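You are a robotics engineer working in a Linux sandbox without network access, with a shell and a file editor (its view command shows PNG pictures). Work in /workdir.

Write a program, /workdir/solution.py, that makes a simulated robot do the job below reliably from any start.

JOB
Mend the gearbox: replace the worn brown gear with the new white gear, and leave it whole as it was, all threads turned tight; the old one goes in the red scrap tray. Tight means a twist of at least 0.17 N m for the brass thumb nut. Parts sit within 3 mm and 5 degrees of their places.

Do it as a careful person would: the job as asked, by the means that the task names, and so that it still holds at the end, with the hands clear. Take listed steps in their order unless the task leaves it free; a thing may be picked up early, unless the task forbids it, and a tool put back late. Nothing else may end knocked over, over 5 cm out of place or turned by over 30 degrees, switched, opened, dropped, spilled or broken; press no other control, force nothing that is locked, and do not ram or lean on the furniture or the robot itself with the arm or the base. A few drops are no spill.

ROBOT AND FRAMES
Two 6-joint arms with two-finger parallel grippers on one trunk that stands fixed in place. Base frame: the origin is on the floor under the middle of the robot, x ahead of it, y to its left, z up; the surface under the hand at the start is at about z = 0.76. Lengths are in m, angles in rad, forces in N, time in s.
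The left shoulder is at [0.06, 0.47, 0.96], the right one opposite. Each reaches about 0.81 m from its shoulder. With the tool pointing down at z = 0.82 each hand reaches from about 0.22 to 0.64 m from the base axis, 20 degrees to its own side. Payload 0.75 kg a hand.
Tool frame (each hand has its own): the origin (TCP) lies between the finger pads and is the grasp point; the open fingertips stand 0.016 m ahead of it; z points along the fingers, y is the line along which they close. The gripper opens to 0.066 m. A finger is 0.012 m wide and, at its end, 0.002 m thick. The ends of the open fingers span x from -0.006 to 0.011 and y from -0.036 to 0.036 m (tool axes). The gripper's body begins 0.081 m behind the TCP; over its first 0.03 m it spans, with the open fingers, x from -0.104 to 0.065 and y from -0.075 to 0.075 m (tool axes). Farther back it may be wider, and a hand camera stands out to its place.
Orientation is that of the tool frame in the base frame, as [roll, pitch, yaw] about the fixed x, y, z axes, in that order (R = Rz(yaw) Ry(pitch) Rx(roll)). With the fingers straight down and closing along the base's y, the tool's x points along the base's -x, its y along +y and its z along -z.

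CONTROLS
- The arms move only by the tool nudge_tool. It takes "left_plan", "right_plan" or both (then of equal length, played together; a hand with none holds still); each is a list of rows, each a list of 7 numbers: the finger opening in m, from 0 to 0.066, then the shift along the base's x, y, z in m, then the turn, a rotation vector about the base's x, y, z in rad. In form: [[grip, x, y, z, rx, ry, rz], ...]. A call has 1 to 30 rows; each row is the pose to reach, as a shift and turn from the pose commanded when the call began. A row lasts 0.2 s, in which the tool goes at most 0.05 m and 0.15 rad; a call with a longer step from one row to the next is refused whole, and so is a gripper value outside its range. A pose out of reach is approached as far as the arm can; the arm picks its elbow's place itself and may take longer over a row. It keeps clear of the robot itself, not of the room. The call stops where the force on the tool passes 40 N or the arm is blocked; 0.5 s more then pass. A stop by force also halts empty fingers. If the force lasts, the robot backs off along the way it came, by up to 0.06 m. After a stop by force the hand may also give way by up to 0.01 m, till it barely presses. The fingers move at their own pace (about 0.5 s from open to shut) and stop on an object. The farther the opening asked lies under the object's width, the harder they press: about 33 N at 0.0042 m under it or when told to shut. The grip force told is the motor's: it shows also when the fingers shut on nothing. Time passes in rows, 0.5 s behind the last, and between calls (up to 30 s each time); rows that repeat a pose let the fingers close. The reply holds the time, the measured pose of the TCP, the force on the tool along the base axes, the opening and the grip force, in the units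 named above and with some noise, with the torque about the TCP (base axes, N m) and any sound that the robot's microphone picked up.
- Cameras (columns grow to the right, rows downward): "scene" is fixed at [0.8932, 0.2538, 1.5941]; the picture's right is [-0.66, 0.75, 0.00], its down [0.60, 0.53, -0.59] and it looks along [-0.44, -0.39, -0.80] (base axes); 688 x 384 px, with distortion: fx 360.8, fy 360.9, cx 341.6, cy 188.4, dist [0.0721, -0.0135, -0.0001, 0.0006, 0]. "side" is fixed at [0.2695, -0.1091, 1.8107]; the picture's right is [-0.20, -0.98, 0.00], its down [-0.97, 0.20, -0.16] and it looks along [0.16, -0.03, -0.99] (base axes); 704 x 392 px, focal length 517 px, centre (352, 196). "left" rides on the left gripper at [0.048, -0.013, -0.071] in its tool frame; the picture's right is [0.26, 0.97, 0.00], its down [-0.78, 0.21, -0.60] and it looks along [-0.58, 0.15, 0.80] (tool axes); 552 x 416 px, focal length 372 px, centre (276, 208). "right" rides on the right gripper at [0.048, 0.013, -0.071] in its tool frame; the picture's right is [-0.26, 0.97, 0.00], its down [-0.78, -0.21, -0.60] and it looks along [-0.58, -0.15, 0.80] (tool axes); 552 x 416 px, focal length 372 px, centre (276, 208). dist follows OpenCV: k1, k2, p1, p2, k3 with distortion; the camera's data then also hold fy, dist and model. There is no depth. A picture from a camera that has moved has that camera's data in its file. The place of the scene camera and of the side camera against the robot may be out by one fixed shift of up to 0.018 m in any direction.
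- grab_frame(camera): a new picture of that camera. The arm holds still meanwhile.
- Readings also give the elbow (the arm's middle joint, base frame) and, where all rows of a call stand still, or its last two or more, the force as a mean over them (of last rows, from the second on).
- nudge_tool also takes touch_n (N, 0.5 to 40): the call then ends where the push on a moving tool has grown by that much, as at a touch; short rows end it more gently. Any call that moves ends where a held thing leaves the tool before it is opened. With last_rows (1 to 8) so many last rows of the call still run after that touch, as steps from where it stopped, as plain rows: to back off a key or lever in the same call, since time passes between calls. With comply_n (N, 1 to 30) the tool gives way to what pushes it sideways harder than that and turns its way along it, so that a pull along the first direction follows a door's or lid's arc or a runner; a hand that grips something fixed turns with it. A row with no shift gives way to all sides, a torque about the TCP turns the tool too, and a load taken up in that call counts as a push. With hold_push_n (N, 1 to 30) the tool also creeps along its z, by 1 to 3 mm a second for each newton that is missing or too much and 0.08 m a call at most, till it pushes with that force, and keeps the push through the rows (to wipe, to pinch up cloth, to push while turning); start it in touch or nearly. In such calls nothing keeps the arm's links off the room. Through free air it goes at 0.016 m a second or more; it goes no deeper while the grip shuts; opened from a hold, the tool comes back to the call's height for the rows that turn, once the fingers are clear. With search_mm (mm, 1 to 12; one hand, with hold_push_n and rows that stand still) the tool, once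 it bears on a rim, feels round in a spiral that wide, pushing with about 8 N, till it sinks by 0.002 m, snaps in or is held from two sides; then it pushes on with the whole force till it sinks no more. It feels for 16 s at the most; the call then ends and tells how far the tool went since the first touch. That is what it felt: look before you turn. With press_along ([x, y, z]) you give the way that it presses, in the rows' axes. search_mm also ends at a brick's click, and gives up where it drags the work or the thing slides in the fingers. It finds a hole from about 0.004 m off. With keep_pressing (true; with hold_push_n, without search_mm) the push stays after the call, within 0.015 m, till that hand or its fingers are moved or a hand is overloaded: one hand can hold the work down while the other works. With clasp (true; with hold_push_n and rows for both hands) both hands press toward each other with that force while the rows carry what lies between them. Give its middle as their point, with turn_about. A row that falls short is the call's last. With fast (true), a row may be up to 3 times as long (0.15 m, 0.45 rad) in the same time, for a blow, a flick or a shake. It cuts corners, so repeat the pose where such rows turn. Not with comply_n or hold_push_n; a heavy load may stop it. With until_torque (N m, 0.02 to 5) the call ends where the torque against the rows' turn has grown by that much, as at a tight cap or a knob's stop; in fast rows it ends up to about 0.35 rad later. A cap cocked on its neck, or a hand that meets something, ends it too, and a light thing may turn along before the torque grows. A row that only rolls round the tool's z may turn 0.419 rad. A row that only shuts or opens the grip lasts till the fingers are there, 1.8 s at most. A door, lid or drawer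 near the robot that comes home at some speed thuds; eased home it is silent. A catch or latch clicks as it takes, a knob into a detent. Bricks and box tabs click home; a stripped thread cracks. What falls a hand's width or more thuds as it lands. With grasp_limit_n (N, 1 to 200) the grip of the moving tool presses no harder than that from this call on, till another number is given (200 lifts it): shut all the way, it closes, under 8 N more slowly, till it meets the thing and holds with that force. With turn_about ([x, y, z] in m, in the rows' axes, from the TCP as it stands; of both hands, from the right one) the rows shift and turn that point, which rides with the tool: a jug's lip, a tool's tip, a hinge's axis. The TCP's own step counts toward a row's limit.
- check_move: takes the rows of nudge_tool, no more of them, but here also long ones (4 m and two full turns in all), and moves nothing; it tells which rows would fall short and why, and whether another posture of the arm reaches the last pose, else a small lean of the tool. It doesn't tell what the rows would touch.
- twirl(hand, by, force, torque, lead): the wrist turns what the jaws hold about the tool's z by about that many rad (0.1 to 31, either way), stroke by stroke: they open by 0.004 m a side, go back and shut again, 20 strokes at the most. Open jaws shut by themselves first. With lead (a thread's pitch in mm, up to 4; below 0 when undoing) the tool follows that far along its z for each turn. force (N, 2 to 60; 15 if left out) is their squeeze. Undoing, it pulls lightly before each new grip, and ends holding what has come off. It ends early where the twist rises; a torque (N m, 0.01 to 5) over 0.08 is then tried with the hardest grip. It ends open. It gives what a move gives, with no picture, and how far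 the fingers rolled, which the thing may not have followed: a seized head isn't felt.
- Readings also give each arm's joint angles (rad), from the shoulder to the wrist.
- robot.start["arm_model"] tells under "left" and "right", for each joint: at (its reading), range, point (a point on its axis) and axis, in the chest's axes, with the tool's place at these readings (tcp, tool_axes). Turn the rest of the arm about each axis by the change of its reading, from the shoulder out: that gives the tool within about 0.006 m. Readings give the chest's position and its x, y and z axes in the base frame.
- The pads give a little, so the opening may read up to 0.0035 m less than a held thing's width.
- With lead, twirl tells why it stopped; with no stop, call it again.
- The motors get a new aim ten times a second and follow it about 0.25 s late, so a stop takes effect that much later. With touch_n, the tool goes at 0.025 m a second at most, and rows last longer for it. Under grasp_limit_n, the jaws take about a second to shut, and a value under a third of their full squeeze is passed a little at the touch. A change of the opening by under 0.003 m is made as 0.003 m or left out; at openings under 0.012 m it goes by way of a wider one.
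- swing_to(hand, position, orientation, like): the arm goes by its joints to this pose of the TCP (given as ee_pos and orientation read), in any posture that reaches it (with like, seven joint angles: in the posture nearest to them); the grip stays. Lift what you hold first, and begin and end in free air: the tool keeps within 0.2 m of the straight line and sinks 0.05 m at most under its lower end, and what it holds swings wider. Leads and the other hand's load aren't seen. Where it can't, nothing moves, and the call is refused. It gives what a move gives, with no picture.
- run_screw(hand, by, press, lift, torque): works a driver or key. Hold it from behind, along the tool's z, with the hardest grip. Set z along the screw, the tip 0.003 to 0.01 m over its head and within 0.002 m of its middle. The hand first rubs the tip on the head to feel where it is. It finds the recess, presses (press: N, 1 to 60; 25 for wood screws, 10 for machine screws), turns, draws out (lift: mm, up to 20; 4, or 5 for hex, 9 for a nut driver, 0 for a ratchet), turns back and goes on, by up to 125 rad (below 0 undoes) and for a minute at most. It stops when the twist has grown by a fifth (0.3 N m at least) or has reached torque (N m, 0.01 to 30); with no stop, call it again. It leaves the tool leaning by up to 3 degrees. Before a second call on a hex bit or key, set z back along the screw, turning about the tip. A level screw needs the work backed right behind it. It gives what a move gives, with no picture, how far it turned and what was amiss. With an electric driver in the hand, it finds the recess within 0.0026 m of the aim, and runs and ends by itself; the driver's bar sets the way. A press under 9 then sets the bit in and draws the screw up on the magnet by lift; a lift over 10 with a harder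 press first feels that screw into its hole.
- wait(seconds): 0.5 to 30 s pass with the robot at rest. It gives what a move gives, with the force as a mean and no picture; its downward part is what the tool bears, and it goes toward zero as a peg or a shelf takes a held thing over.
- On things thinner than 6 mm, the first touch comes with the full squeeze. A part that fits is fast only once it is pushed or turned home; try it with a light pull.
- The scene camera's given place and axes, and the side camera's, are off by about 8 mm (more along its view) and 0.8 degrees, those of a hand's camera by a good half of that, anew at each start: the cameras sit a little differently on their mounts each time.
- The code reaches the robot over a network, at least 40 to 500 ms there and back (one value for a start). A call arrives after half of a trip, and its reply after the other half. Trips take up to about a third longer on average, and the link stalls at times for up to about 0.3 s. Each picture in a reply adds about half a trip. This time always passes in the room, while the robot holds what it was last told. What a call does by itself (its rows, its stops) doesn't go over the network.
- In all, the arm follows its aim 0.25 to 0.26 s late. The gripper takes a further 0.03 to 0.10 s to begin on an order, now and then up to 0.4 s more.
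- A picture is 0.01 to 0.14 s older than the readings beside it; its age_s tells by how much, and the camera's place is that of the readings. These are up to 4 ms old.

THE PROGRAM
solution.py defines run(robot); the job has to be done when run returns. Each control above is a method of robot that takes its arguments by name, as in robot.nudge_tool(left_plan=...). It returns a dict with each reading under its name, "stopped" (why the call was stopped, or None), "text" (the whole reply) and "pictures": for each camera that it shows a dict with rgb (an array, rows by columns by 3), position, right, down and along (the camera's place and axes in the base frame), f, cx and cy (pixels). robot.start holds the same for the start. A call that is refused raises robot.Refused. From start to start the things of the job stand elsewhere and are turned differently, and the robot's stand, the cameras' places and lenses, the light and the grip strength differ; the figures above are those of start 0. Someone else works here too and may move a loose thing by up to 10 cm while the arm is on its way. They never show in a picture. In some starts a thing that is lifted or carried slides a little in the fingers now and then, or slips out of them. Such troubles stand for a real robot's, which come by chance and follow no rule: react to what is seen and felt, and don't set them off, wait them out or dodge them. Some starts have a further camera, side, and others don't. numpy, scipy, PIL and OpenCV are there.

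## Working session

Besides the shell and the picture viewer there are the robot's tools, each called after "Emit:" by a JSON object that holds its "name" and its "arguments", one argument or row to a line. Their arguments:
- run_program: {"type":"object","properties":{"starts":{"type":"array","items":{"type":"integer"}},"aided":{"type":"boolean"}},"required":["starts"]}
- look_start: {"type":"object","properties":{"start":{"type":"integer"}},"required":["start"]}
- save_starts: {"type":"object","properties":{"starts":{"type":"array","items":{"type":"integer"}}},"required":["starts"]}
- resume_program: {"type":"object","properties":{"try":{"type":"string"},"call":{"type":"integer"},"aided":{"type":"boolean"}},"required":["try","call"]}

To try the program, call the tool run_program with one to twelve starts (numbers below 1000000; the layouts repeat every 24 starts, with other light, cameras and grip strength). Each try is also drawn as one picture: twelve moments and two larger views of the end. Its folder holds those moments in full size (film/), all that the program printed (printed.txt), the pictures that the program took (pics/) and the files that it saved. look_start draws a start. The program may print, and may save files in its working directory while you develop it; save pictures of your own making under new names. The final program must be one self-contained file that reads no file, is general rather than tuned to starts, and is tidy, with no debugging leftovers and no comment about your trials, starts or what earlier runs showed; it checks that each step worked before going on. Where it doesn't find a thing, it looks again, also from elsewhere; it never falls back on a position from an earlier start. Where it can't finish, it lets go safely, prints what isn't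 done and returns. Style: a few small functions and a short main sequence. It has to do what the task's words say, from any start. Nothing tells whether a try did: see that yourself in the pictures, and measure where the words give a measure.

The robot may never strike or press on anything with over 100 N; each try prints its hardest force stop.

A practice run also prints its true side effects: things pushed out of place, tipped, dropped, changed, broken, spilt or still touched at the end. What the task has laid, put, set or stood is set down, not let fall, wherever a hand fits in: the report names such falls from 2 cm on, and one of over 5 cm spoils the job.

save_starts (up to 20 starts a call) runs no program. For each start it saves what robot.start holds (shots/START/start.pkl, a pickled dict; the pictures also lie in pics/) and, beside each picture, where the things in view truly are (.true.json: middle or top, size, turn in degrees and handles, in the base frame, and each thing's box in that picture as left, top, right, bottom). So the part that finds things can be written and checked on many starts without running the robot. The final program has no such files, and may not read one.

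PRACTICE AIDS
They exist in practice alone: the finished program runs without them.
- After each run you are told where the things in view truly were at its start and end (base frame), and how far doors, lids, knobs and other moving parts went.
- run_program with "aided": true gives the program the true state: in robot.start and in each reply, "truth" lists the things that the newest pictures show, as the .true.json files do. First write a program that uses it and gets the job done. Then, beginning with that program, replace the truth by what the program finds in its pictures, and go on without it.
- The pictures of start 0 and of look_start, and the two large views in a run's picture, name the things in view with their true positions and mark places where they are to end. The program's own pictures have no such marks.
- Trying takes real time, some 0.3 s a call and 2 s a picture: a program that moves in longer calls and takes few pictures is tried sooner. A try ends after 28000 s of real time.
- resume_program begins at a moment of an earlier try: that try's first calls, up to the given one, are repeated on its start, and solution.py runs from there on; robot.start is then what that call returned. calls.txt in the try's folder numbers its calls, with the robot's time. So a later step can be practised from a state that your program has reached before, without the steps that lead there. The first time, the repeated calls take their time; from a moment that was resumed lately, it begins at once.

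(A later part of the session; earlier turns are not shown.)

Emit:
{"name": "run_program", "arguments": {
  "starts": [224,225,226,227,228,229,230,231,232,233,234,235],
  "aided": false
}}

```text
start 224: the program ran to its end; ended at 1366 s after 706 calls; force stops 0; side effects: none; picture: runs/041_start224/film.png
truly, at the start (base frame, m): motor on its service plate middle [0.509, -0.205, 0.818], turned -85.0 degrees; new white gear middle [0.419, 0.053, 0.779], turned -40.0 degrees; gearbox cover middle [0.488, -0.141, 0.831], turned -85.0 degrees; brass thumb nut middle [0.484, -0.095, 0.855], turned -85.0 degrees; brass thumb nut middle [0.492, -0.187, 0.855], turned -85.0 degrees; pull knob middle [0.489, -0.149, 0.877], turned -85.0 degrees; red scrap tray top [0.333, -0.294, 0.764], turned -79.0 degrees; red scrap tray middle [0.333, -0.294, 0.774], turned -79.0 degrees; service board middle [0.438, 0.109, 0.768], turned -90.0 degrees
truly, at the end (base frame, m): motor on its service plate middle [0.502, -0.204, 0.818], turned -82.0 degrees; new white gear middle [0.478, -0.15, 0.818], turned -22.0 degrees; gearbox cover middle [0.478, -0.142, 0.831], turned -81.0 degrees; brass thumb nut middle [0.471, -0.097, 0.855], turned 122.0 degrees; brass thumb nut middle [0.484, -0.188, 0.855], turned 135.0 degrees; pull knob middle [0.479, -0.15, 0.877], turned -81.0 degrees; worn brown gear middle [0.329, -0.284, 0.774], turned -155.0 degrees; red scrap tray top [0.333, -0.293, 0.764], turned -79.0 degrees; new white capacitor middle [0.531, 0.587, 0.769], turned -70.0 degrees; red scrap tray middle [0.333, -0.293, 0.774], turned -79.0 degrees; test block lid middle [0.572, 0.35, 0.79], turned to -0.0 degrees (shut 0.0, open 100.0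); new black capacitor middle [0.603, 0.619, 0.769], turned -20.0 degrees; quick-connect test block middle [0.58, 0.35, 0.781], turned -90.0 degrees
truly, parts that move: test block lid turns from 0 (shut) to 100 (open) degrees: -0 at the start, -0 to -0 on the way, -0 at the end; meter test key slides from 0 (shut) to 2 (open) mm: -0 at the start, -0 to -0 on the way, -0 at the end; upper loop-side guard clip turns from 0 (shut) to 80 (open) degrees: 80 at the start, 80 to 80 on the way, 80 at the end; fan head turns from 0 (shut) to 35 (open) degrees: 0.1 at the start, 0.1 to 0.1 on the way, 0.1 at the end; lower loop-side guard clip turns from 0 (shut) to 80 (open) degrees: 80 at the start, 80 to 80 on the way, 80 at the end; fan tilt joint turns from 0 (shut) to 25 (open) degrees: -0 at the start, -0 to -0 on the way, -0 at the end
The gearbox is mended.

start 225: the program ran to its end; ended at 1323 s after 724 calls; force stops 0; side effects: none; picture: runs/041_start225/film.png
truly, at the start (base frame, m): motor on its service plate middle [0.49, -0.127, 0.818], turned -85.0 degrees; new white gear middle [0.306, 0.103, 0.779], turned 65.0 degrees; gearbox cover middle [0.469, -0.064, 0.831], turned -85.0 degrees; brass thumb nut middle [0.465, -0.018, 0.855], turned -85.0 degrees; brass thumb nut middle [0.473, -0.11, 0.855], turned -85.0 degrees; pull knob middle [0.47, -0.072, 0.877], turned -85.0 degrees; red scrap tray top [0.306, -0.233, 0.764], turned -85.0 degrees; service board middle [0.412, 0.176, 0.768], turned -84.0 degrees; red scrap tray middle [0.306, -0.233, 0.774], turned -85.0 degrees; red motor lead middle [0.755, -0.297, 0.832]; upper loop-side guard clip middle [0.783, -0.174, 1.06], turned to 80.0 degrees (shut 0.0,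 open 80.0); taped splice middle [0.714, -0.407, 0.765], turned -90.0 degrees; leaflet middle [0.736, 0.153, 0.893], turned -92.0 degrees; fan head middle [0.819, -0.304, 0.861], turned to 0.1 degrees (shut 0.0, open 35.0)
truly, at the end (base frame, m): motor on its service plate middle [0.484, -0.128, 0.818], turned -82.0 degrees; new white gear middle [0.462, -0.074, 0.818], turned 90.0 degrees; gearbox cover middle [0.46, -0.065, 0.831], turned -82.0 degrees; brass thumb nut middle [0.454, -0.02, 0.855], turned 45.0 degrees; brass thumb nut middle [0.467, -0.111, 0.855], turned 138.0 degrees; pull knob middle [0.461, -0.073, 0.877], turned -81.0 degrees; worn brown gear middle [0.307, -0.232, 0.774], turned -131.0 degrees; red scrap tray top [0.306, -0.233, 0.764], turned -85.0 degrees; test block lid middle [0.573, 0.45, 0.79], turned to -0.0 degrees (shut 0.0, open 100.0); new white capacitor middle [0.531, 0.687, 0.769], turned -70.0 degrees; red scrap tray middle [0.306, -0.233, 0.774], turned -85.0 degrees; quick-connect test block middle [0.58, 0.45, 0.781], turned -90.0 degrees; new black capacitor middle [0.603, 0.719, 0.769], turned -20.0 degrees; meter test key middle [0.558, 0.8, 0.798], slid to -0.0 (shut 0.0, open 0.002)
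truly, parts that move: upper loop-side guard clip turns from 0 (shut) to 80 (open) degrees: 80 at the start, 80 to 80 on the way, 80 at the end; fan head turns from 0 (shut) to 35 (open) degrees: 0.1 at the start, 0.1 to 0.1 on the way, 0.1 at the end; test block lid turns from 0 (shut) to 100 (open) degrees: -0 at the start, -0 to -0 on the way, -0 at the end; meter test key slides from 0 (shut) to 2 (open) mm: -0 at the start, -0 to -0 on the way, -0 at the end; fan tilt joint turns from 0 (shut) to 25 (open) degrees: -0 at the start, -0 to -0 on the way, -0 at the end
Setback: the collar is not where it was
The gearbox is mended.

start 226: the program ran to its end; ended at 1203 s after 677 calls; force stops 0; side effects: none; picture: runs/041_start226/film.png
truly, at the start (base frame, m): motor on its service plate middle [0.485, -0.2, 0.818], turned -85.0 degrees; new white gear middle [0.367, 0.104, 0.779], turned -77.0 degrees; gearbox cover middle [0.464, -0.137, 0.831], turned -85.0 degrees; brass thumb nut middle [0.46, -0.091, 0.855], turned -85.0 degrees; brass thumb nut middle [0.468, -0.183, 0.855], turned -85.0 degrees; pull knob middle [0.465, -0.145, 0.877], turned -85.0 degrees; red scrap tray top [0.329, -0.236, 0.764], turned -85.0 degrees; service board middle [0.401, 0.101, 0.768], turned -75.0 degrees; red scrap tray middle [0.329, -0.236, 0.774], turned -85.0 degrees
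truly, at the end (base frame, m): motor on its service plate middle [0.48, -0.2, 0.818], turned -83.0 degrees; new white gear middle [0.458, -0.145, 0.818], turned -78.0 degrees; gearbox cover middle [0.457, -0.137, 0.831], turned -83.0 degrees; brass thumb nut middle [0.451, -0.092, 0.855], turned 152.0 degrees; brass thumb nut middle [0.463, -0.183, 0.855], turned 147.0 degrees; pull knob middle [0.458, -0.145, 0.877], turned -83.0 degrees; red scrap tray top [0.329, -0.236, 0.764], turned -85.0 degrees; new white capacitor middle [0.531, 0.637, 0.769], turned -70.0 degrees; test block lid middle [0.572, 0.4, 0.79], turned to -0.0 degrees (shut 0.0, open 100.0); red scrap tray middle [0.329, -0.236, 0.774], turned -85.0 degrees; quick-connect test block middle [0.58, 0.4, 0.781], turned -90.0 degrees; new black capacitor middle [0.603, 0.669, 0.769], turned -20.0 degrees
truly, parts that move: test block lid turns from 0 (shut) to 100 (open) degrees: -0 at the start, -0 to -0 on the way, -0 at the end; meter test key slides from 0 (shut) to 2 (open) mm: -0 at the start, -0 to -0 on the way, -0 at the end; upper loop-side guard clip turns from 0 (shut) to 80 (open) degrees: 80 at the start, 80 to 80 on the way, 80 at the end; fan head turns from 0 (shut) to 35 (open) degrees: 0.1 at the start, 0.1 to 0.1 on the way, 0.1 at the end; lower loop-side guard clip turns from 0 (shut) to 80 (open) degrees: 80 at the start, 80 to 80 on the way, 80 at the end; fan tilt joint turns from 0 (shut) to 25 (open) degrees: -0 at the start, -0 to -0 on the way, -0 at the end; fan rotor turns from 0 (shut) to 360 (open) degrees: -0.1 at the start, -0.1 to -0.1 on the way, -0.1 at the end
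Setback: the new gear is not where it was
Setback: the thumb nut slipped out of the fingers
The gearbox is mended.

start 227: the program ran to its end; ended at 1351 s after 673 calls; force stops 0; side effects: none; picture: runs/041_start227/film.png
truly, at the start (base frame, m): motor on its service plate middle [0.494, -0.148, 0.818], turned -87.0 degrees; new white gear middle [0.321, 0.156, 0.779], turned 26.0 degrees; gearbox cover middle [0.476, -0.084, 0.831], turned -87.0 degrees; brass thumb nut middle [0.474, -0.038, 0.855], turned -87.0 degrees; brass thumb nut middle [0.478, -0.13, 0.855], turned -87.0 degrees; pull knob middle [0.476, -0.092, 0.877], turned -87.0 degrees; red scrap tray top [0.338, -0.197, 0.764], turned -83.0 degrees; red scrap tray middle [0.338, -0.197, 0.774], turned -83.0 degrees; service board middle [0.423, 0.175, 0.768], turned -73.0 degrees
truly, at the end (base frame, m): motor on its service plate middle [0.492, -0.148, 0.818], turned -86.0 degrees; new white gear middle [0.473, -0.093, 0.818], turned 51.0 degrees; gearbox cover middle [0.472, -0.084, 0.831], turned -86.0 degrees; brass thumb nut middle [0.47, -0.038, 0.855], turned 45.0 degrees; brass thumb nut middle [0.475, -0.13, 0.855], turned 114.0 degrees; pull knob middle [0.473, -0.092, 0.877], turned -87.0 degrees; worn brown gear middle [0.338, -0.198, 0.774], turned -116.0 degrees; red scrap tray top [0.338, -0.197, 0.764], turned -83.0 degrees; test block lid middle [0.573, 0.45, 0.79], turned to -0.0 degrees (shut 0.0, open 100.0); quick-connect test block middle [0.58, 0.45, 0.781], turned -90.0 degrees; red scrap tray middle [0.338, -0.197, 0.774], turned -83.0 degrees
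truly, parts that move: test block lid turns from 0 (shut) to 100 (open) degrees: -0 at the start, -0 to -0 on the way, -0 at the end; meter test key slides from 0 (shut) to 2 (open) mm: -0 at the start, -0 to -0 on the way, -0 at the end; upper loop-side guard clip turns from 0 (shut) to 80 (open) degrees: 80 at the start, 80 to 80 on the way, 80 at the end; fan head turns from 0 (shut) to 35 (open) degrees: 0.1 at the start, 0.1 to 0.1 on the way, 0.1 at the end; fan rotor turns from 0 (shut) to 360 (open) degrees: -0.1 at the start, -0.1 to -0.1 on the way, -0.1 at the end
The gearbox is mended.

start 228: the program ran to its end; ended at 1306 s after 684 calls; force stops 0; side effects: none; picture: runs/041_start228/film.png
truly, at the start (base frame, m): motor on its service plate middle [0.47, -0.226, 0.818], turned -89.0 degrees; new white gear middle [0.406, 0.092, 0.779], turned 161.0 degrees; gearbox cover middle [0.455, -0.161, 0.831], turned -89.0 degrees; brass thumb nut middle [0.454, -0.115, 0.855], turned -89.0 degrees; brass thumb nut middle [0.455, -0.207, 0.855], turned -89.0 degrees; pull knob middle [0.455, -0.169, 0.877], turned -89.0 degrees; red scrap tray top [0.332, -0.271, 0.764], turned -93.0 degrees; service board middle [0.44, 0.104, 0.768], turned -91.0 degrees; red scrap tray middle [0.332, -0.271, 0.774], turned -93.0 degrees
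truly, at the end (base frame, m): motor on its service plate middle [0.468, -0.225, 0.818], turned -88.0 degrees; new white gear middle [0.451, -0.169, 0.818], turned 164.0 degrees; gearbox cover middle [0.45, -0.16, 0.831], turned -87.0 degrees; brass thumb nut middle [0.449, -0.115, 0.855], turned 112.0 degrees; brass thumb nut middle [0.452, -0.207, 0.855], turned 141.0 degrees; pull knob middle [0.451, -0.169, 0.877], turned -89.0 degrees; worn brown gear middle [0.335, -0.268, 0.774], turned 178.0 degrees; red scrap tray top [0.332, -0.271, 0.764], turned -93.0 degrees; red scrap tray middle [0.332, -0.271, 0.774], turned -93.0 degrees; test block lid middle [0.573, 0.35, 0.79], turned to -0.0 degrees (shut 0.0, open 100.0); quick-connect test block middle [0.58, 0.35, 0.781], turned -90.0 degrees
truly, parts that move: test block lid turns from 0 (shut) to 100 (open) degrees: -0 at the start, -0 to -0 on the way, -0 at the end; meter test key slides from 0 (shut) to 2 (open) mm: -0 at the start, -0 to -0 on the way, -0 at the end; upper loop-side guard clip turns from 0 (shut) to 80 (open) degrees: 80 at the start, 80 to 80 on the way, 80 at the end; fan head turns from 0 (shut) to 35 (open) degrees: 0.1 at the start, 0.1 to 0.1 on the way, 0.1 at the end; lower loop-side guard clip turns from 0 (shut) to 80 (open) degrees: 80 at the start, 80 to 80 on the way, 80 at the end
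The gearbox is mended.

start 229: the program ran to its end; ended at 1538 s after 752 calls; force stops 0; side effects: none; picture: runs/041_start229/film.png
truly, at the start (base frame, m): motor on its service plate middle [0.499, -0.137, 0.818], turned -91.0 degrees; new white gear middle [0.36, 0.166, 0.779], turned -78.0 degrees; gearbox cover middle [0.486, -0.072, 0.831], turned -91.0 degrees; brass thumb nut middle [0.486, -0.026, 0.855], turned -91.0 degrees; brass thumb nut middle [0.485, -0.118, 0.855], turned -91.0 degrees; pull knob middle [0.485, -0.08, 0.877], turned -91.0 degrees; red scrap tray top [0.329, -0.214, 0.764], turned -103.0 degrees; red scrap tray middle [0.329, -0.214, 0.774], turned -103.0 degrees; service board middle [0.391, 0.225, 0.768], turned -92.0 degrees; upper loop-side guard clip middle [0.783, -0.173, 1.06], turned to 80.0 degrees (shut 0.0, open 80.0)
truly, at the end (base frame, m): motor on its service plate middle [0.495, -0.136, 0.818], turned -89.0 degrees; new white gear middle [0.478, -0.079, 0.818], turned -63.0 degrees; gearbox cover middle [0.478, -0.071, 0.831], turned -89.0 degrees; brass thumb nut middle [0.477, -0.026, 0.855], turned 75.0 degrees; brass thumb nut middle [0.479, -0.118, 0.855], turned 149.0 degrees; pull knob middle [0.478, -0.08, 0.877], turned -88.0 degrees; worn brown gear middle [0.329, -0.213, 0.774], turned -143.0 degrees; red scrap tray top [0.329, -0.214, 0.764], turned -103.0 degrees; test block lid middle [0.572, 0.45, 0.79], turned to -0.0 degrees (shut 0.0, open 100.0); quick-connect test block middle [0.58, 0.45, 0.781], turned -90.0 degrees; red scrap tray middle [0.329, -0.214, 0.774], turned -103.0 degrees; service board middle [0.391, 0.225, 0.768], turned -92.0 degrees
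truly, parts that move: upper loop-side guard clip turns from 0 (shut) to 80 (open) degrees: 80 at the start, 80 to 80 on the way, 80 at the end; test block lid turns from 0 (shut) to 100 (open) degrees: -0 at the start, -0 to -0 on the way, -0 at the end; meter test key slides from 0 (shut) to 2 (open) mm: -0 at the start, -0 to -0 on the way, -0 at the end; fan head turns from 0 (shut) to 35 (open) degrees: 0.1 at the start, 0.1 to 0.1 on the way, 0.1 at the end; lower loop-side guard clip turns from 0 (shut) to 80 (open) degrees: 80 at the start, 80 to 80 on the way, 80 at the end; fan tilt joint turns from 0 (shut) to 25 (open) degrees: -0 at the start, -0 to -0 on the way, -0 at the end
Setback: the new gear sits badly in the fingers
Setback: the cover is not in its place
The gearbox is mended.

start 230: the program ran to its end; ended at 1516 s after 703 calls; force stops 0; side effects: none; picture: runs/041_start230/film.png
truly, at the start (base frame, m): motor on its service plate middle [0.515, -0.221, 0.818], turned -90.0 degrees; new white gear middle [0.422, 0.098, 0.779], turned -149.0 degrees; gearbox cover middle [0.5, -0.156, 0.831], turned -90.0 degrees; brass thumb nut middle [0.5, -0.11, 0.855], turned -90.0 degrees; brass thumb nut middle [0.5, -0.202, 0.855], turned -90.0 degrees; pull knob middle [0.5, -0.164, 0.877], turned -90.0 degrees; red scrap tray top [0.354, -0.227, 0.764], turned -95.0 degrees; service board middle [0.428, 0.174, 0.768], turned -97.0 degrees; red scrap tray middle [0.354, -0.227, 0.774], turned -95.0 degrees
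truly, at the end (base frame, m): motor on its service plate middle [0.512, -0.221, 0.818], turned -89.0 degrees; new white gear middle [0.496, -0.164, 0.818], turned -147.0 degrees; gearbox cover middle [0.496, -0.156, 0.831], turned -89.0 degrees; brass thumb nut middle [0.495, -0.11, 0.855], turned 148.0 degrees; brass thumb nut middle [0.497, -0.202, 0.855], turned 115.0 degrees; pull knob middle [0.496, -0.164, 0.877], turned -89.0 degrees; worn brown gear middle [0.349, -0.217, 0.774], turned -150.0 degrees; red scrap tray top [0.354, -0.227, 0.764], turned -95.0 degrees; new white capacitor middle [0.531, 0.637, 0.769], turned -70.0 degrees; test block lid middle [0.573, 0.4, 0.79], turned to -0.0 degrees (shut 0.0, open 100.0); red scrap tray middle [0.354, -0.227, 0.774], turned -95.0 degrees; quick-connect test block middle [0.58, 0.4, 0.781], turned -90.0 degrees; new black capacitor middle [0.603, 0.669, 0.769], turned -20.0 degrees
truly, parts that move: test block lid turns from 0 (shut) to 100 (open) degrees: -0 at the start, -0 to -0 on the way, -0 at the end; meter test key slides from 0 (shut) to 2 (open) mm: -0 at the start, -0 to -0 on the way, -0 at the end; upper loop-side guard clip turns from 0 (shut) to 80 (open) degrees: 80 at the start, 80 to 80 on the way, 80 at the end; fan head turns from 0 (shut) to 35 (open) degrees: 0.1 at the start, 0.1 to 0.1 on the way, 0.1 at the end
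Setback: the new gear is not where it was
The gearbox is mended.

start 231: the program ran to its end; ended at 1321 s after 678 calls; force stops 0; side effects: none; picture: runs/041_start231/film.png
truly, at the start (base frame, m): motor on its service plate middle [0.541, -0.209, 0.818], turned -100.0 degrees; new white gear middle [0.339, 0.099, 0.779], turned -57.0 degrees; gearbox cover middle [0.538, -0.143, 0.831], turned -100.0 degrees; brass thumb nut middle [0.546, -0.097, 0.855], turned -100.0 degrees; brass thumb nut middle [0.529, -0.188, 0.855], turned -100.0 degrees; pull knob middle [0.536, -0.15, 0.877], turned -100.0 degrees; red scrap tray top [0.382, -0.256, 0.764], turned -94.0 degrees; service board middle [0.451, 0.174, 0.768], turned -84.0 degrees; red scrap tray middle [0.382, -0.256, 0.774], turned -94.0 degrees
truly, at the end (base frame, m): motor on its service plate middle [0.538, -0.208, 0.818], turned -99.0 degrees; new white gear middle [0.532, -0.149, 0.818], turned -35.0 degrees; gearbox cover middle [0.534, -0.141, 0.831], turned -99.0 degrees; brass thumb nut middle [0.541, -0.096, 0.855], turned 94.0 degrees; brass thumb nut middle [0.527, -0.187, 0.855], turned 116.0 degrees; pull knob middle [0.533, -0.15, 0.877], turned -122.0 degrees; red scrap tray top [0.382, -0.257, 0.764], turned -94.0 degrees; red scrap tray middle [0.382, -0.257, 0.774], turned -94.0 degrees; new white capacitor middle [0.581, 0.637, 0.769], turned -70.0 degrees; test block lid middle [0.622, 0.4, 0.79], turned to -0.0 degrees (shut 0.0, open 100.0); quick-connect test block middle [0.63, 0.4, 0.781], turned -90.0 degrees
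truly, parts that move: test block lid turns from 0 (shut) to 100 (open) degrees: -0 at the start, -0 to -0 on the way, -0 at the end; meter test key slides from 0 (shut) to 2 (open) mm: -0 at the start, -0 to -0 on the way, -0 at the end; upper loop-side guard clip turns from 0 (shut) to 80 (open) degrees: 80 at the start, 80 to 80 on the way, 80 at the end; fan head turns from 0 (shut) to 35 (open) degrees: 0.1 at the start, 0.1 to 0.1 on the way, 0.1 at the end; lower loop-side guard clip turns from 0 (shut) to 80 (open) degrees: 80 at the start, 80 to 80 on the way, 80 at the end; fan rotor turns from 0 (shut) to 360 (open) degrees: -0.1 at the start, -0.1 to -0.1 on the way, -0.1 at the end
Setback: the knob is not where it was
The gearbox is mended.

start 232: the program ran to its end; ended at 1315 s after 750 calls; force stops 0; side effects: none; picture: runs/041_start232/film.png
truly, at the start (base frame, m): motor on its service plate middle [0.508, -0.168, 0.818], turned -88.0 degrees; new white gear middle [0.446, 0.109, 0.779], turned 137.0 degrees; gearbox cover middle [0.49, -0.104, 0.831], turned -88.0 degrees; brass thumb nut middle [0.488, -0.058, 0.855], turned -88.0 degrees; brass thumb nut middle [0.492, -0.15, 0.855], turned -88.0 degrees; pull knob middle [0.49, -0.112, 0.877], turned -88.0 degrees; red scrap tray top [0.31, -0.186, 0.764], turned -87.0 degrees; service board middle [0.4, 0.192, 0.768], turned -74.0 degrees; red scrap tray middle [0.31, -0.186, 0.774], turned -87.0 degrees
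truly, at the end (base frame, m): motor on its service plate middle [0.505, -0.168, 0.818], turned -86.0 degrees; new white gear middle [0.487, -0.112, 0.818], turned 166.0 degrees; gearbox cover middle [0.486, -0.104, 0.831], turned -86.0 degrees; brass thumb nut middle [0.483, -0.058, 0.855], turned 38.0 degrees; brass thumb nut middle [0.489, -0.15, 0.855], turned 124.0 degrees; pull knob middle [0.487, -0.112, 0.877], turned -87.0 degrees; worn brown gear middle [0.31, -0.184, 0.774], turned -138.0 degrees; red scrap tray top [0.31, -0.186, 0.764], turned -87.0 degrees; test block lid middle [0.573, 0.45, 0.79], turned to -0.0 degrees (shut 0.0, open 100.0); quick-connect test block middle [0.58, 0.45, 0.781], turned -90.0 degrees; red scrap tray middle [0.31, -0.186, 0.774], turned -87.0 degrees; service board middle [0.4, 0.192, 0.768], turned -74.0 degrees
truly, parts that move: test block lid turns from 0 (shut) to 100 (open) degrees: -0 at the start, -0 to -0 on the way, -0 at the end; upper loop-side guard clip turns from 0 (shut) to 80 (open) degrees: 80 at the start, 80 to 80 on the way, 80 at the end; fan head turns from 0 (shut) to 35 (open) degrees: 0.1 at the start, 0.1 to 0.1 on the way, 0.1 at the end; lower loop-side guard clip turns from 0 (shut) to 80 (open) degrees: 80 at the start, 80 to 80 on the way, 80 at the end
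The gearbox is mended.

start 233: the program ran to its end; ended at 1285 s after 707 calls; force stops 0; side effects: none; picture: runs/041_start233/film.png
truly, at the start (base frame, m): motor on its service plate middle [0.491, -0.205, 0.818], turned -97.0 degrees; new white gear middle [0.3, 0.04, 0.779], turned -168.0 degrees; gearbox cover middle [0.484, -0.139, 0.831], turned -97.0 degrees; brass thumb nut middle [0.49, -0.093, 0.855], turned -97.0 degrees; brass thumb nut middle [0.478, -0.185, 0.855], turned -97.0 degrees; pull knob middle [0.483, -0.147, 0.877], turned -97.0 degrees; red scrap tray top [0.31, -0.302, 0.764], turned -98.0 degrees; service board middle [0.406, 0.097, 0.768], turned -76.0 degrees; red scrap tray middle [0.31, -0.302, 0.774], turned -98.0 degrees
truly, at the end (base frame, m): motor on its service plate middle [0.49, -0.205, 0.818], turned -96.0 degrees; new white gear middle [0.481, -0.146, 0.818], turned -146.0 degrees; gearbox cover middle [0.482, -0.138, 0.831], turned -96.0 degrees; brass thumb nut middle [0.487, -0.093, 0.855], turned 31.0 degrees; brass thumb nut middle [0.477, -0.184, 0.855], turned 83.0 degrees; pull knob middle [0.481, -0.146, 0.877], turned -97.0 degrees; worn brown gear middle [0.311, -0.302, 0.774], turned -146.0 degrees; red scrap tray top [0.31, -0.302, 0.764], turned -98.0 degrees; red scrap tray middle [0.31, -0.302, 0.774], turned -98.0 degrees; new white capacitor middle [0.531, 0.587, 0.769], turned -70.0 degrees; test block lid middle [0.573, 0.35, 0.79], turned to -0.0 degrees (shut 0.0, open 100.0); new black capacitor middle [0.603, 0.619, 0.769], turned -20.0 degrees; quick-connect test block middle [0.58, 0.35, 0.781], turned -90.0 degrees
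truly, parts that move: test block lid turns from 0 (shut) to 100 (open) degrees: -0 at the start, -0 to -0 on the way, -0 at the end; meter test key slides from 0 (shut) to 2 (open) mm: -0 at the start, -0 to -0 on the way, -0 at the end; upper loop-side guard clip turns from 0 (shut) to 80 (open) degrees: 80 at the start, 80 to 80 on the way, 80 at the end; fan head turns from 0 (shut) to 35 (open) degrees: 0.1 at the start, 0.1 to 0.1 on the way, 0.1 at the end; fan rotor turns from 0 (shut) to 360 (open) degrees: -0.1 at the start, -0.1 to -0.1 on the way, -0.1 at the end
The gearbox is mended.

start 234: the program ran to its end; ended at 1493 s after 803 calls; force stops 0; side effects: none; picture: runs/041_start234/film.png
truly, at the start (base frame, m): motor on its service plate middle [0.532, -0.154, 0.818], turned -88.0 degrees; new white gear middle [0.408, 0.127, 0.779], turned 137.0 degrees; gearbox cover middle [0.515, -0.089, 0.831], turned -88.0 degrees; brass thumb nut middle [0.513, -0.043, 0.855], turned -88.0 degrees; brass thumb nut middle [0.517, -0.135, 0.855], turned -88.0 degrees; pull knob middle [0.515, -0.097, 0.877], turned -88.0 degrees; red scrap tray top [0.371, -0.191, 0.764], turned -83.0 degrees; service board middle [0.473, 0.222, 0.768], turned -98.0 degrees; red scrap tray middle [0.371, -0.191, 0.774], turned -83.0 degrees; leaflet middle [0.745, 0.078, 0.893], turned -85.0 degrees
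truly, at the end (base frame, m): motor on its service plate middle [0.525, -0.153, 0.818], turned -84.0 degrees; new white gear middle [0.504, -0.098, 0.818], turned 119.0 degrees; gearbox cover middle [0.504, -0.089, 0.831], turned -84.0 degrees; brass thumb nut middle [0.499, -0.044, 0.855], turned -53.0 degrees; brass thumb nut middle [0.508, -0.136, 0.855], turned 140.0 degrees; pull knob middle [0.504, -0.098, 0.877], turned -84.0 degrees; worn brown gear middle [0.372, -0.19, 0.774], turned -146.0 degrees; red scrap tray top [0.371, -0.191, 0.764], turned -83.0 degrees; test block lid middle [0.623, 0.45, 0.79], turned to -0.0 degrees (shut 0.0, open 100.0); new white capacitor middle [0.581, 0.687, 0.769], turned -70.0 degrees; quick-connect test block middle [0.63, 0.45, 0.781], turned -90.0 degrees; red scrap tray middle [0.371, -0.191, 0.774], turned -83.0 degrees; service board middle [0.473, 0.222, 0.768], turned -98.0 degrees
truly, parts that move: test block lid turns from 0 (shut) to 100 (open) degrees: -0 at the start, -0 to -0 on the way, -0 at the end; upper loop-side guard clip turns from 0 (shut) to 80 (open) degrees: 80 at the start, 80 to 80 on the way, 80 at the end; fan head turns from 0 (shut) to 35 (open) degrees: 0.1 at the start, 0.1 to 0.1 on the way, 0.1 at the end; lower loop-side guard clip turns from 0 (shut) to 80 (open) degrees: 80 at the start, 80 to 80 on the way, 80 at the end; fan rotor turns from 0 (shut) to 360 (open) degrees: -0.1 at the start, -0.1 to -0.1 on the way, -0.1 at the end
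Setback: the fingers missed the thumb nut
Setback: the new gear is not where it was
Setback: the new gear sits badly in the fingers
The gearbox is mended.

start 235: the program ran to its end; ended at 1361 s after 660 calls; force stops 0; side effects: none; picture: runs/041_start235/film.png
truly, at the start (base frame, m): motor on its service plate middle [0.508, 0.096, 0.818], turned -90.0 degrees; new white gear middle [0.369, 0.363, 0.779], turned 91.0 degrees; gearbox cover middle [0.493, 0.161, 0.831], turned -90.0 degrees; brass thumb nut middle [0.493, 0.207, 0.855], turned -90.0 degrees; brass thumb nut middle [0.493, 0.115, 0.855], turned -90.0 degrees; pull knob middle [0.493, 0.153, 0.877], turned -90.0 degrees; red scrap tray top [0.337, -0.004, 0.764], turned -96.0 degrees; red scrap tray middle [0.337, -0.004, 0.774], turned -96.0 degrees; service board middle [0.425, 0.41, 0.768], turned -78.0 degrees
truly, at the end (base frame, m): motor on its service plate middle [0.504, 0.099, 0.818], turned -88.0 degrees; new white gear middle [0.487, 0.155, 0.818], turned 22.0 degrees; gearbox cover middle [0.486, 0.164, 0.831], turned -88.0 degrees; brass thumb nut middle [0.485, 0.209, 0.855], turned 150.0 degrees; brass thumb nut middle [0.488, 0.117, 0.855], turned 141.0 degrees; pull knob middle [0.487, 0.155, 0.877], turned -89.0 degrees; worn brown gear middle [0.339, -0.005, 0.774], turned -60.0 degrees; red scrap tray top [0.337, -0.005, 0.764], turned -96.0 degrees; service board middle [0.425, 0.41, 0.768], turned -78.0 degrees; test block lid middle [0.573, 0.65, 0.79], turned to -0.0 degrees (shut 0.0, open 100.0); quick-connect test block middle [0.58, 0.65, 0.781], turned -90.0 degrees
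truly, parts that move: test block lid turns from 0 (shut) to 100 (open) degrees: -0 at the start, -0 to -0 on the way, -0 at the end; upper loop-side guard clip turns from 0 (shut) to 80 (open) degrees: 80 at the start, 80 to 80 on the way, 80 at the end; fan head turns from 0 (shut) to 35 (open) degrees: 0.1 at the start, 0.1 to 0.1 on the way, 0.1 at the end; lower loop-side guard clip turns from 0 (shut) to 80 (open) degrees: 80 at the start, 80 to 80 on the way, 80 at the end; fan rotor turns from 0 (shut) to 360 (open) degrees: -0.1 at the start, -0.1 to -0.1 on the way, -0.1 at the end
The gearbox is mended.
```

```bash
cd /workdir; cat /tmp/lastseen.py; echo ------; cat /tmp/total.py; echo -----; ls runs/041_start234 runs/041_start234/film; ls runs/041_start234/pics | tail -4; tail -5 runs/041_start234/calls.txt
```

```text
import sys,glob,json,cv2,numpy as np
def last(run,c,n=2,size=90):
    out=[]
    for f in sorted(glob.glob(f'/workdir/runs/{run}/pics/*.json'),key=lambda f:int(f.split('/')[-1].split('_')[0]))[::-1]:
        if 'true' in f or not ('left' in f or 'right' in f): continue
        d=json.load(open(f)); p=np.array(c)-d['position']; x,y,z=[p@np.array(d[k]) for k in ('right','down','along')]
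        if z<.03: continue
        u,v=x/z*d['f']+d['cx'],y/z*d['f']+d['cy']
        if 30<u<520 and 25<v<280 and not (v>120 and (abs(u-276)>70)):
            im=np.pad(cv2.imread(f.replace('.json','.png')),((size,size),(size,size),(0,0)))[int(v):int(v)+2*size,int(u):int(u)+2*size]
            im=cv2.resize(im,(300,300)); cv2.putText(im,run[9:]+' '+f.split('/')[-1][:-5],(5,20),0,.6,(0,255,255),2); out.append(im)
            if len(out)==n: break
    return out
if __name__=='__main__':
    a=sys.argv[1:]; ims=[]
    while a: ims+=last(a[0],list(map(float,a[1:4]))); a=a[4:]
    while len(ims)%4: ims.append(ims[0]*0)
    cv2.imwrite('/workdir/v/a.png',np.vstack([np.hstack(ims[i:i+4]) for i in range(0,len(ims),4)]))
------
import glob,re,sys
for r in sorted(sum((glob.glob(f'runs/{p}_*') for p in sys.argv[1:]),[])):
    L=open(r+'/log.txt').read(); out=[]
    for step in '11','12':
        m=re.search(r'STEP %s put_on(.*?)STEP '%step,L,re.S)
        if not m: continue
        s=m.group(1); n=len(re.findall(r"send \{'grasp_limit_n': 15",s)); T=re.findall(r'TIGHTEN (\d) (\w+) (\S+)',s)
        first=n*5.37+sum(float(x[2]) for x in T if x[0]=='0'); rest=sum(float(x[2]) for x in T if x[0]!='0')
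        z=re.findall(r'ON PIN thumb nut \[(.*?)\]',s)
        out.append('n%d %.1f +%.2f z%s..%s'%(n,first,rest,z[0].split()[-1],z[-1].split()[-1]))
    print(r[5:],' | '.join(out))
-----
runs/041_start234:
calls.txt
film
film.png
pics
printed.txt
solution.py

runs/041_start234/film:
00_0s.png
01_46s.png
02_104s.png
03_147s.png
04_237s.png
05_332s.png
06_508s.png
07_704s.png
08_871s.png
09_1035s.png
10_1279s.png
11_1493s.png
853_right.json
853_right.png
860_right.json
860_right.png
799 1481.2 s grab_frame
800 1483.6 s nudge_tool
801 1486.8 s nudge_tool
802 1491.1 s nudge_tool
803 1492.7 s nudge_tool
```

View /workdir/runs/041_start234/film.png

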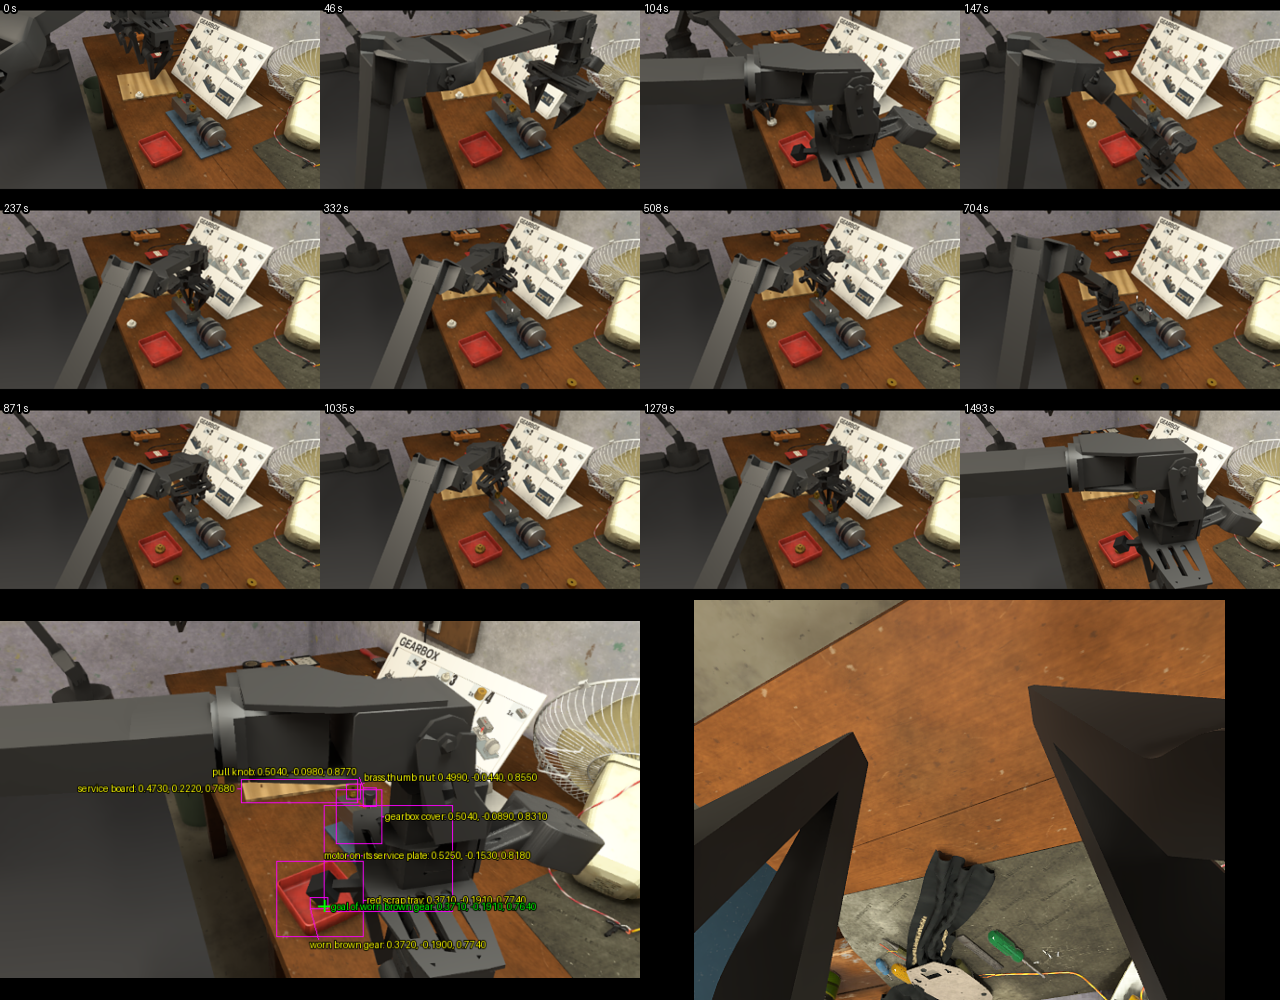

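```bash
cd /workdir; python - <<'E'
import cv2,glob,numpy as np
ims=[]
for s in (226,231):
    fs=sorted(glob.glob(f'runs/041_start{s}/film/*'))[-3:-1]
    for f in fs:
        im=cv2.resize(cv2.imread(f),(640,360)); cv2.putText(im,f'{s} '+f.split('/')[-1],(5,20),0,.7,(0,255,255),2); ims.append(im)
cv2.imwrite('v/tray_041.png',np.vstack([np.hstack(ims[:2]),np.hstack(ims[2:])]))
E
python /tmp/total.py 03 2>/dev/null | head; for p in 027 028 029 030 031 032 033 035; do python /tmp/total.py $p; done | head -50; cat runs/041_start234/printed.txt
```

```text
027_start24 
027_start25 n6 38.1 +0.33 z7.04..0.65 | n7 38.7 +0.23 z9.48..1.33
027_start26 
027_start27 
027_start28 n6 38.0 +0.34 z7.31..0.96 | n7 38.4 +0.33 z7.93..0.87
027_start29 
027_start30 n6 43.2 +0.37 z6.88..-0.87 | n5 38.5 +0.52 z5.59..0.12
027_start31 n6 38.6 +0.50 z12.47..1.05 | n6 38.1 +0.33 z7.71..1.67
027_start32 n6 39.4 +0.35 z11.37..-0.77 | n5 38.2 +0.37 z6.42..-1.26
027_start33 n5 38.4 +0.31 z6.92..0.51 | n6 38.4 +0.16 z7.1..1.
027_start34 
027_start35 n5 38.4 +0.28 z6.52..-0.22 | n5 38.0 +0.53 z8.77..-0.46
028_start24 n6 38.6 +0.42 z6.42..0.34 | n6 38.5 +0.44 z6.67..0.27
028_start27 n6 38.5 +0.29 z6.83..-0.53 | n5 37.8 +0.33 z6.32..-0.31
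028_start28 n6 38.0 +0.31 z7.34..0.8 | n6 39.1 +0.38 z6.68..1.01
028_start34 n6 38.1 +0.62 z6.98..0.78 | n6 38.1 +0.40 z6.16..0.55
028_start36 n5 38.4 +0.40 z7.15..0.31 | n6 38.6 +0.45 z6.43..0.7
028_start37 
028_start38 n6 38.4 +0.38 z6.07..0.65 | n5 38.3 +0.23 z6.81..0.35
028_start39 n1 37.5 +0.39 z4.02..-0.44 | n5 38.2 +0.38 z6.12..-0.05
028_start40 n6 38.8 +0.75 z6.12..0.04 | n4 38.0 +0.34 z6.21..-1.24
028_start41 n4 38.4 +0.34 z5.55..-0.59 | n5 38.4 +0.35 z5.63..-0.68
028_start42 n5 39.3 +0.43 z6.05..1.36 | n6 38.7 +0.48 z7.31..0.01
028_start43 n6 38.2 +0.32 z7.27..1.01 | n6 38.1 +0.47 z6.83..0.58
029_start37 
030_start37 
031_start44 
031_start45 n6 38.6 +0.34 z7.23..0.13 | n5 38.0 +0.20 z6.62..0.37
031_start46 
031_start47 n5 38.4 +0.47 z6.43..0.05 | n5 38.1 +0.31 z6.46..0.33
031_start48 n5 38.0 +0.64 z6.6..0.21 | n6 39.7 +0.47 z6.49..0.35
031_start49 n5 39.0 +0.18 z6.45..0.64 | n7 38.9 +0.52 z7.93..1.19
031_start50 n5 38.4 +0.48 z6.89..-0.06 | n5 38.2 +0.39 z5.86..-0.1
031_start51 n5 38.3 +0.28 z5.92..0.41 | n5 38.0 +0.42 z5.55..-0.2
031_start52 
031_start53 n6 38.6 +0.49 z6.98..-0.58 | n5 37.9 +0.34 z5.65..-0.39
031_start54 n7 43.6 +0.77 z6.26..0.67 | n5 38.2 +0.33 z5.71..0.54
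031_start55 
032_start54 
033_start24 
033_start28 
033_start52 
035_start56 
035_start57 
035_start58 
035_start59 
035_start60 
035_start61 
035_start62 
035_start63 
Setback: the fingers missed the thumb nut
Setback: the new gear is not where it was
Setback: the new gear sits badly in the fingers
The gearbox is mended.
```

View /workdir/v/tray_041.png

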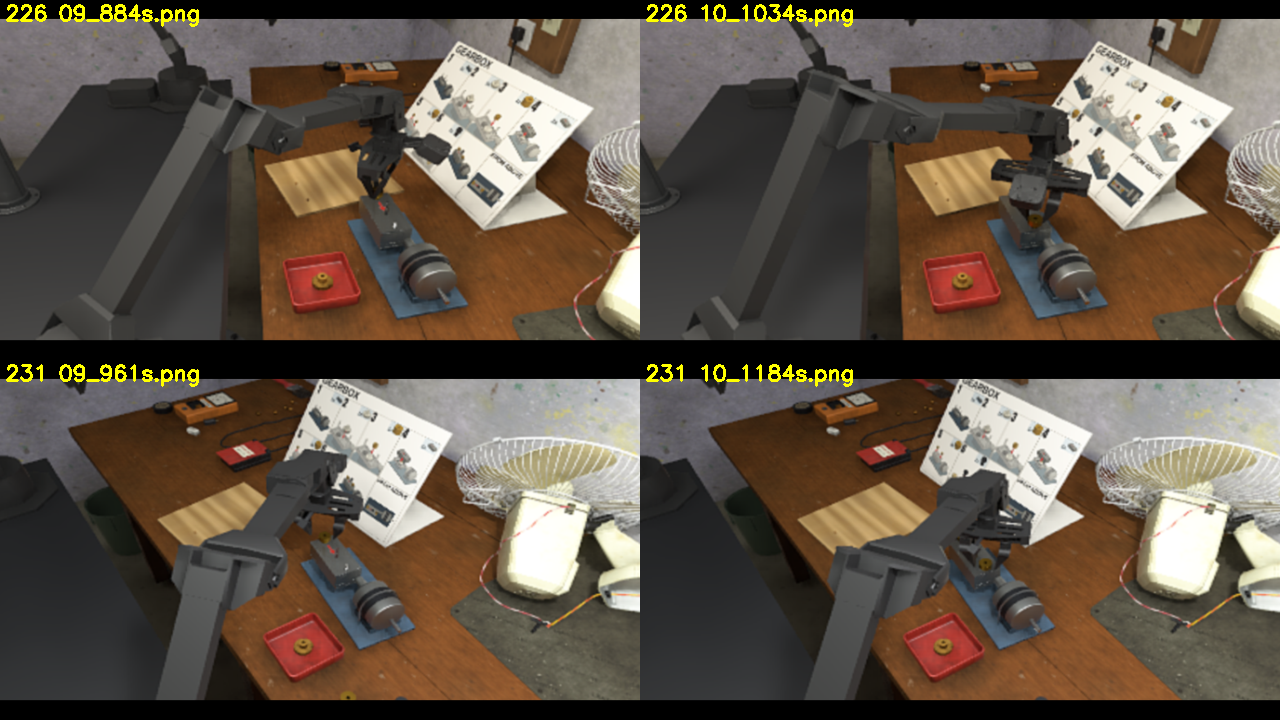

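```bash
cd /workdir; cat /tmp/x_tight.py; cat /tmp/nuts.py | head -30; ls shots | head -50 | tr '\n' ' '; grep -n -A22 "TIGHTEN 0 True" runs/031_start53/log.txt | head -40 | cut -c1-220
```

```text
def yaw_now(job):
    job.hand.look()
    t = [t for t in ST['truth'] if 'nut' in t['name']]
    t.sort(key=lambda t: norm(np.array(t['centre'][:2]) - job.hand.tool[:2, 3]))
    return t[0]['yaw'] if t else None
def tq(job):
    h = job.hand
    return 'Tread %.3f Ttool %.3f roll %.3f %s' % (-h.reading('torque') @ h.read[:3, 2], -h.reading('torque') @ h.tool[:3, 2], h.roll, state(h))
def experiment(job):
    nut, h = job.box.nuts[0], job.hand
    job.close_in_on_pin(nut)
    log('X start yaw', yaw_now(job))
    def loosen(n):
        for _ in range(n):
            job.centre_on(nut, 0.55); job.stroke(nut, -1.1, 200); log('X loosened yaw', yaw_now(job))
    # first loosening in small steps
    job.centre_on(nut, 0.55); h.grip(0)
    for k in range(8):
        h.send(h.rolling(-0.06) * 3); log('X  step', tq(job), yaw_now(job))
    h.grip(nut.opening)
    loosen(2)
    for k in range(6):
        job.centre_on(nut, -0.55); h.grip(0); r0 = h.roll
        rows = h.rolling(1.1, 0.05)
        stop = h.send(rows + rows[-1:] * 2, until_torque=0.2)
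        log('X until .2 rolled %.2f' % (h.roll - r0), tq(job), yaw_now(job), stop and stop[:110])
        h.grip(nut.opening)
    loosen(2)
    job.centre_on(nut, -0.55); h.grip(0)
    for k in range(16):
        h.send(h.rolling(0.16 if k < 8 else 0.08) * 3); log('X  step', tq(job), yaw_now(job))
    h.grip(nut.opening)
    loosen(2)
    for k in range(2):
        job.centre_on(nut, 0)
        h.reply = h.robot.twirl(hand=h.side, by=4, force=15, torque=0.22, lead=1); h.axis = None
        log('X twirl', tq(job), yaw_now(job), {k: v for k, v in h.reply.items() if k in ('stopped', 'fingers rolled', 'strokes')}, h.reply['text'][-300:].replace('\n', '|'))
        h.grip(nut.opening)
    h.line(shift(z=0.04) @ h.tool)
def steps(job):
    return [(job.prepare,), (job.take_off, job.box.knob), (lambda: experiment(job),)]
import sys,glob,re
import numpy as np
for r in sorted(sum((glob.glob(f'runs/{p}_*') for p in sys.argv[1:]),[])):
    t=open(r+'/log.txt').read()
    for m in re.finditer(r'STEP (1[12]) put_on(.*?)(?=STEP |\Z)',t,re.S):
        out=[]; z=None; zt=None; lean=0; n=0
        for l in m.group(2).split('\n'):
            k=re.search(r' NUT (-?[\d.]+) \[',l)
            if k and 'fit' not in l and 'match' not in l and 'track' not in l: z=float(k.group(1))
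            k=re.search(r"send \{'grasp_limit_n': 15(.*?)\} . G \[(.*?)\] z\[(.*?)\]",l)
            if k:
                tz=float(k.group(2).split()[2]); lean=np.hypot(*map(float,k.group(3).split()))
                out.append(('%.1f'%z)+('P(%.0f)'%(tz-z) if 'push' in k.group(1) else ''))
        if any('P' in o for o in out) or len(out)>7: print(r[5:],m.group(1),'lean %.0f'%lean,' '.join(out))
        else: print('.',end='')
0 1 10 11 12 13 14 15 16 17 18 19 2 20 21 22 23 24 25 26 27 28 29 3 30 31 32 33 34 35 36 37 38 39 4 5 6 7 8 9 656:[606 p181 t1170]    TIGHTEN 0 True 1.19
657-[607 p181 t1171]     grip r G [-41.5  -2.5  29.8] z[-11.2   7.7] F[-8.1 -7.4 -0.5] w46.4 ff 0.0
658-[608 p181 t1174]     line miss [2.1 2.8 2.9] r G [-44.6  -1.   57.7] z[-11.8   8. ] F[ 1.9  0.4 -5.8] w46.4
659-[610 p182 t1175]       track box 0.83 at [485.1 -72.9 844.1] yaw -100.3 
660-[610 p182 t1175]       match NUT 0.73 at [492.8 -28.2 844.7] tilt 0.0 yaw -100.3
661-[610 p182 t1175]    ON PIN thumb nut [ 0.66 -0.43  0.61] 0.73 tilt 0.0
662-[611 p182 t1179]     settle miss [-0.3 -3.1 -3.7] r G [-36.   -4.5  44. ] z[-11.1   7.6] F[ 0.  -1.1  2.5] w46.4
663-[612 p183 t1179]       track box 0.81 at [484.7 -73.2 844.1] yaw -100.4 
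664-[612 p183 t1179]       match NUT 0.75 at [492.2 -28.6 844.9] tilt 0.0 yaw -100.4
665-[612 p183 t1179]    ON PIN thumb nut [ 0.86 -0.66  0.82] 0.75 tilt 0.0
666-[613 p183 t1182]     settle miss [ 0.9 -0.6 -0.1] r G [-38.6  -3.7  47.8] z[-11.8   8.1] F[-4.3 -4.3  1.3] w46.4
667-[614 p184 t1182]       track box 0.80 at [484.8 -73.2 844.1] yaw -100.4 
668-[614 p184 t1182]       match NUT 0.70 at [492.5 -28.5 844.8] tilt 0.1 yaw -100.4
669-[614 p184 t1182]    ON PIN thumb nut [ 0.68 -0.51  0.71] 0.70 tilt 0.1
670-[615 p184 t1185]     line miss [-0.3 -1.2 -1. ] r G [-42.3  -1.8  25.5] z[-11.7   7.9] F[-12.7 -13.2  -0.4] w46.4
671-[618 p185 t1188]       track box 0.72 at [485.5 -73.3 843.2] yaw -100.0 
672-[618 p185 t1188]       match NUT 0.73 at [492.9 -28.6 844.1] tilt 0.0 yaw -100.0
673-[618 p185 t1188]    ON PIN thumb nut [ 0.69 -0.5   0.89] 0.73 tilt 0.0
674-[619 p185 t1190]    NUT 0.89 [-0.6  -0.11 -3.58] [-0.24  0.11  0.16]
675-[620 p185 t1191]     line miss [-0.6  0.4 -0.2] r G [-43.8  -2.3  26.5] z[-11.8   8.2] F[8.7 7.5 1.6] w46.4
676-[621 p185 t1193]    NUT 0.89 [1.27 0.16 0.39] [ 0.16  0.15 -0.31]
677-[622 p185 t1197]       STOP stopped in row 8 (right hand): the torque grew by the amount asked; the commanded pose is now the measured one
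678-[622 p185 t1197]     send {'grasp_limit_n': 200, 'until_torque': 0.1955} r G [-42.8  -2.3  26.5] z[-11.7   8.1] F[0.7 1.6 0.9] w23.4 M[ 0.1  -0.03 -0.26] q6 -0.06
--
822:[739 p211 t1431]    TIGHTEN 0 True 0.65
823-[740 p211 t1432]     grip r G [46.   0.6 25.9] z[0.1 0.1] F[-3.8 -2.2 -0.8] w36.3 ff 0.0
824-[741 p211 t1435]     line miss [ 0.9  1.2 -0. ] r G [44.7  1.3 50.8] z[0.1 0. ] F[ 1.2  1.5 -5.1] w36.3
825-[743 p212 t1436]       track box 0.79 at [480.5 -72.9 844.3] yaw -98.4 
826-[743 p212 t1436]       match NUT 0.79 at [ 474.2 -118.4  843.9] tilt 0.0 yaw -98.4
827-[743 p212 t1436]    ON PIN thumb nut [-0.15  0.42 -0.32] 0.79 tilt 0.0
828-[744 p212 t1440]     settle miss [ 0.9 -3.8 -4.8] r G [49.7  1.4 41. ] z[ 0.4 -0.4] F[3.6 3.2 0.9] w36.3
829-[745 p213 t1440]       track box 0.80 at [480.9 -72.3 844.8] yaw -98.5 
830-[745 p213 t1440]       match NUT 0.76 at [ 474.6 -117.7  844. ] tilt 0.1 yaw -98.5
831-[745 p213 t1440]    ON PIN thumb nut [-0.22  0.52 -0.83] 0.76 tilt 0.1
832-[746 p213 t1443]     settle miss [0.3 0.8 3.3] r G [45.2  0.2 48.6] z[-0.2  0.2] F[3.  2.3 2.9] w36.3
833-[747 p214 t1443]       track box 0.69 at [480.6 -72.6 844.2] yaw -98.7 
834-[747 p214 t1443]       match NUT 0.78 at [ 474.  -118.   844.1] tilt 0.1 yaw -98.7
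835-[747 p214 t1443]    ON PIN thumb nut [-0.1   0.37 -0.06] 0.78 tilt 0.1
836-[748 p214 t1446]     line miss [0.  0.  0.3] r G [46.   0.  24.3] z[ 0.1 -0.1] F[1.7 2.  3. ] w36.3
837-[751 p215 t1449]       track box 0.75 at [480.7 -72.7 844.2] yaw -98.5 
```

Emit:
{"name": "save_starts", "arguments": {
  "starts": [234]
}}

```text
shots/234: start.pkl, pics/000_scene.true.json, pics/000_right.true.json, pics/000_left.true.json, pics/000_side.true.json
```

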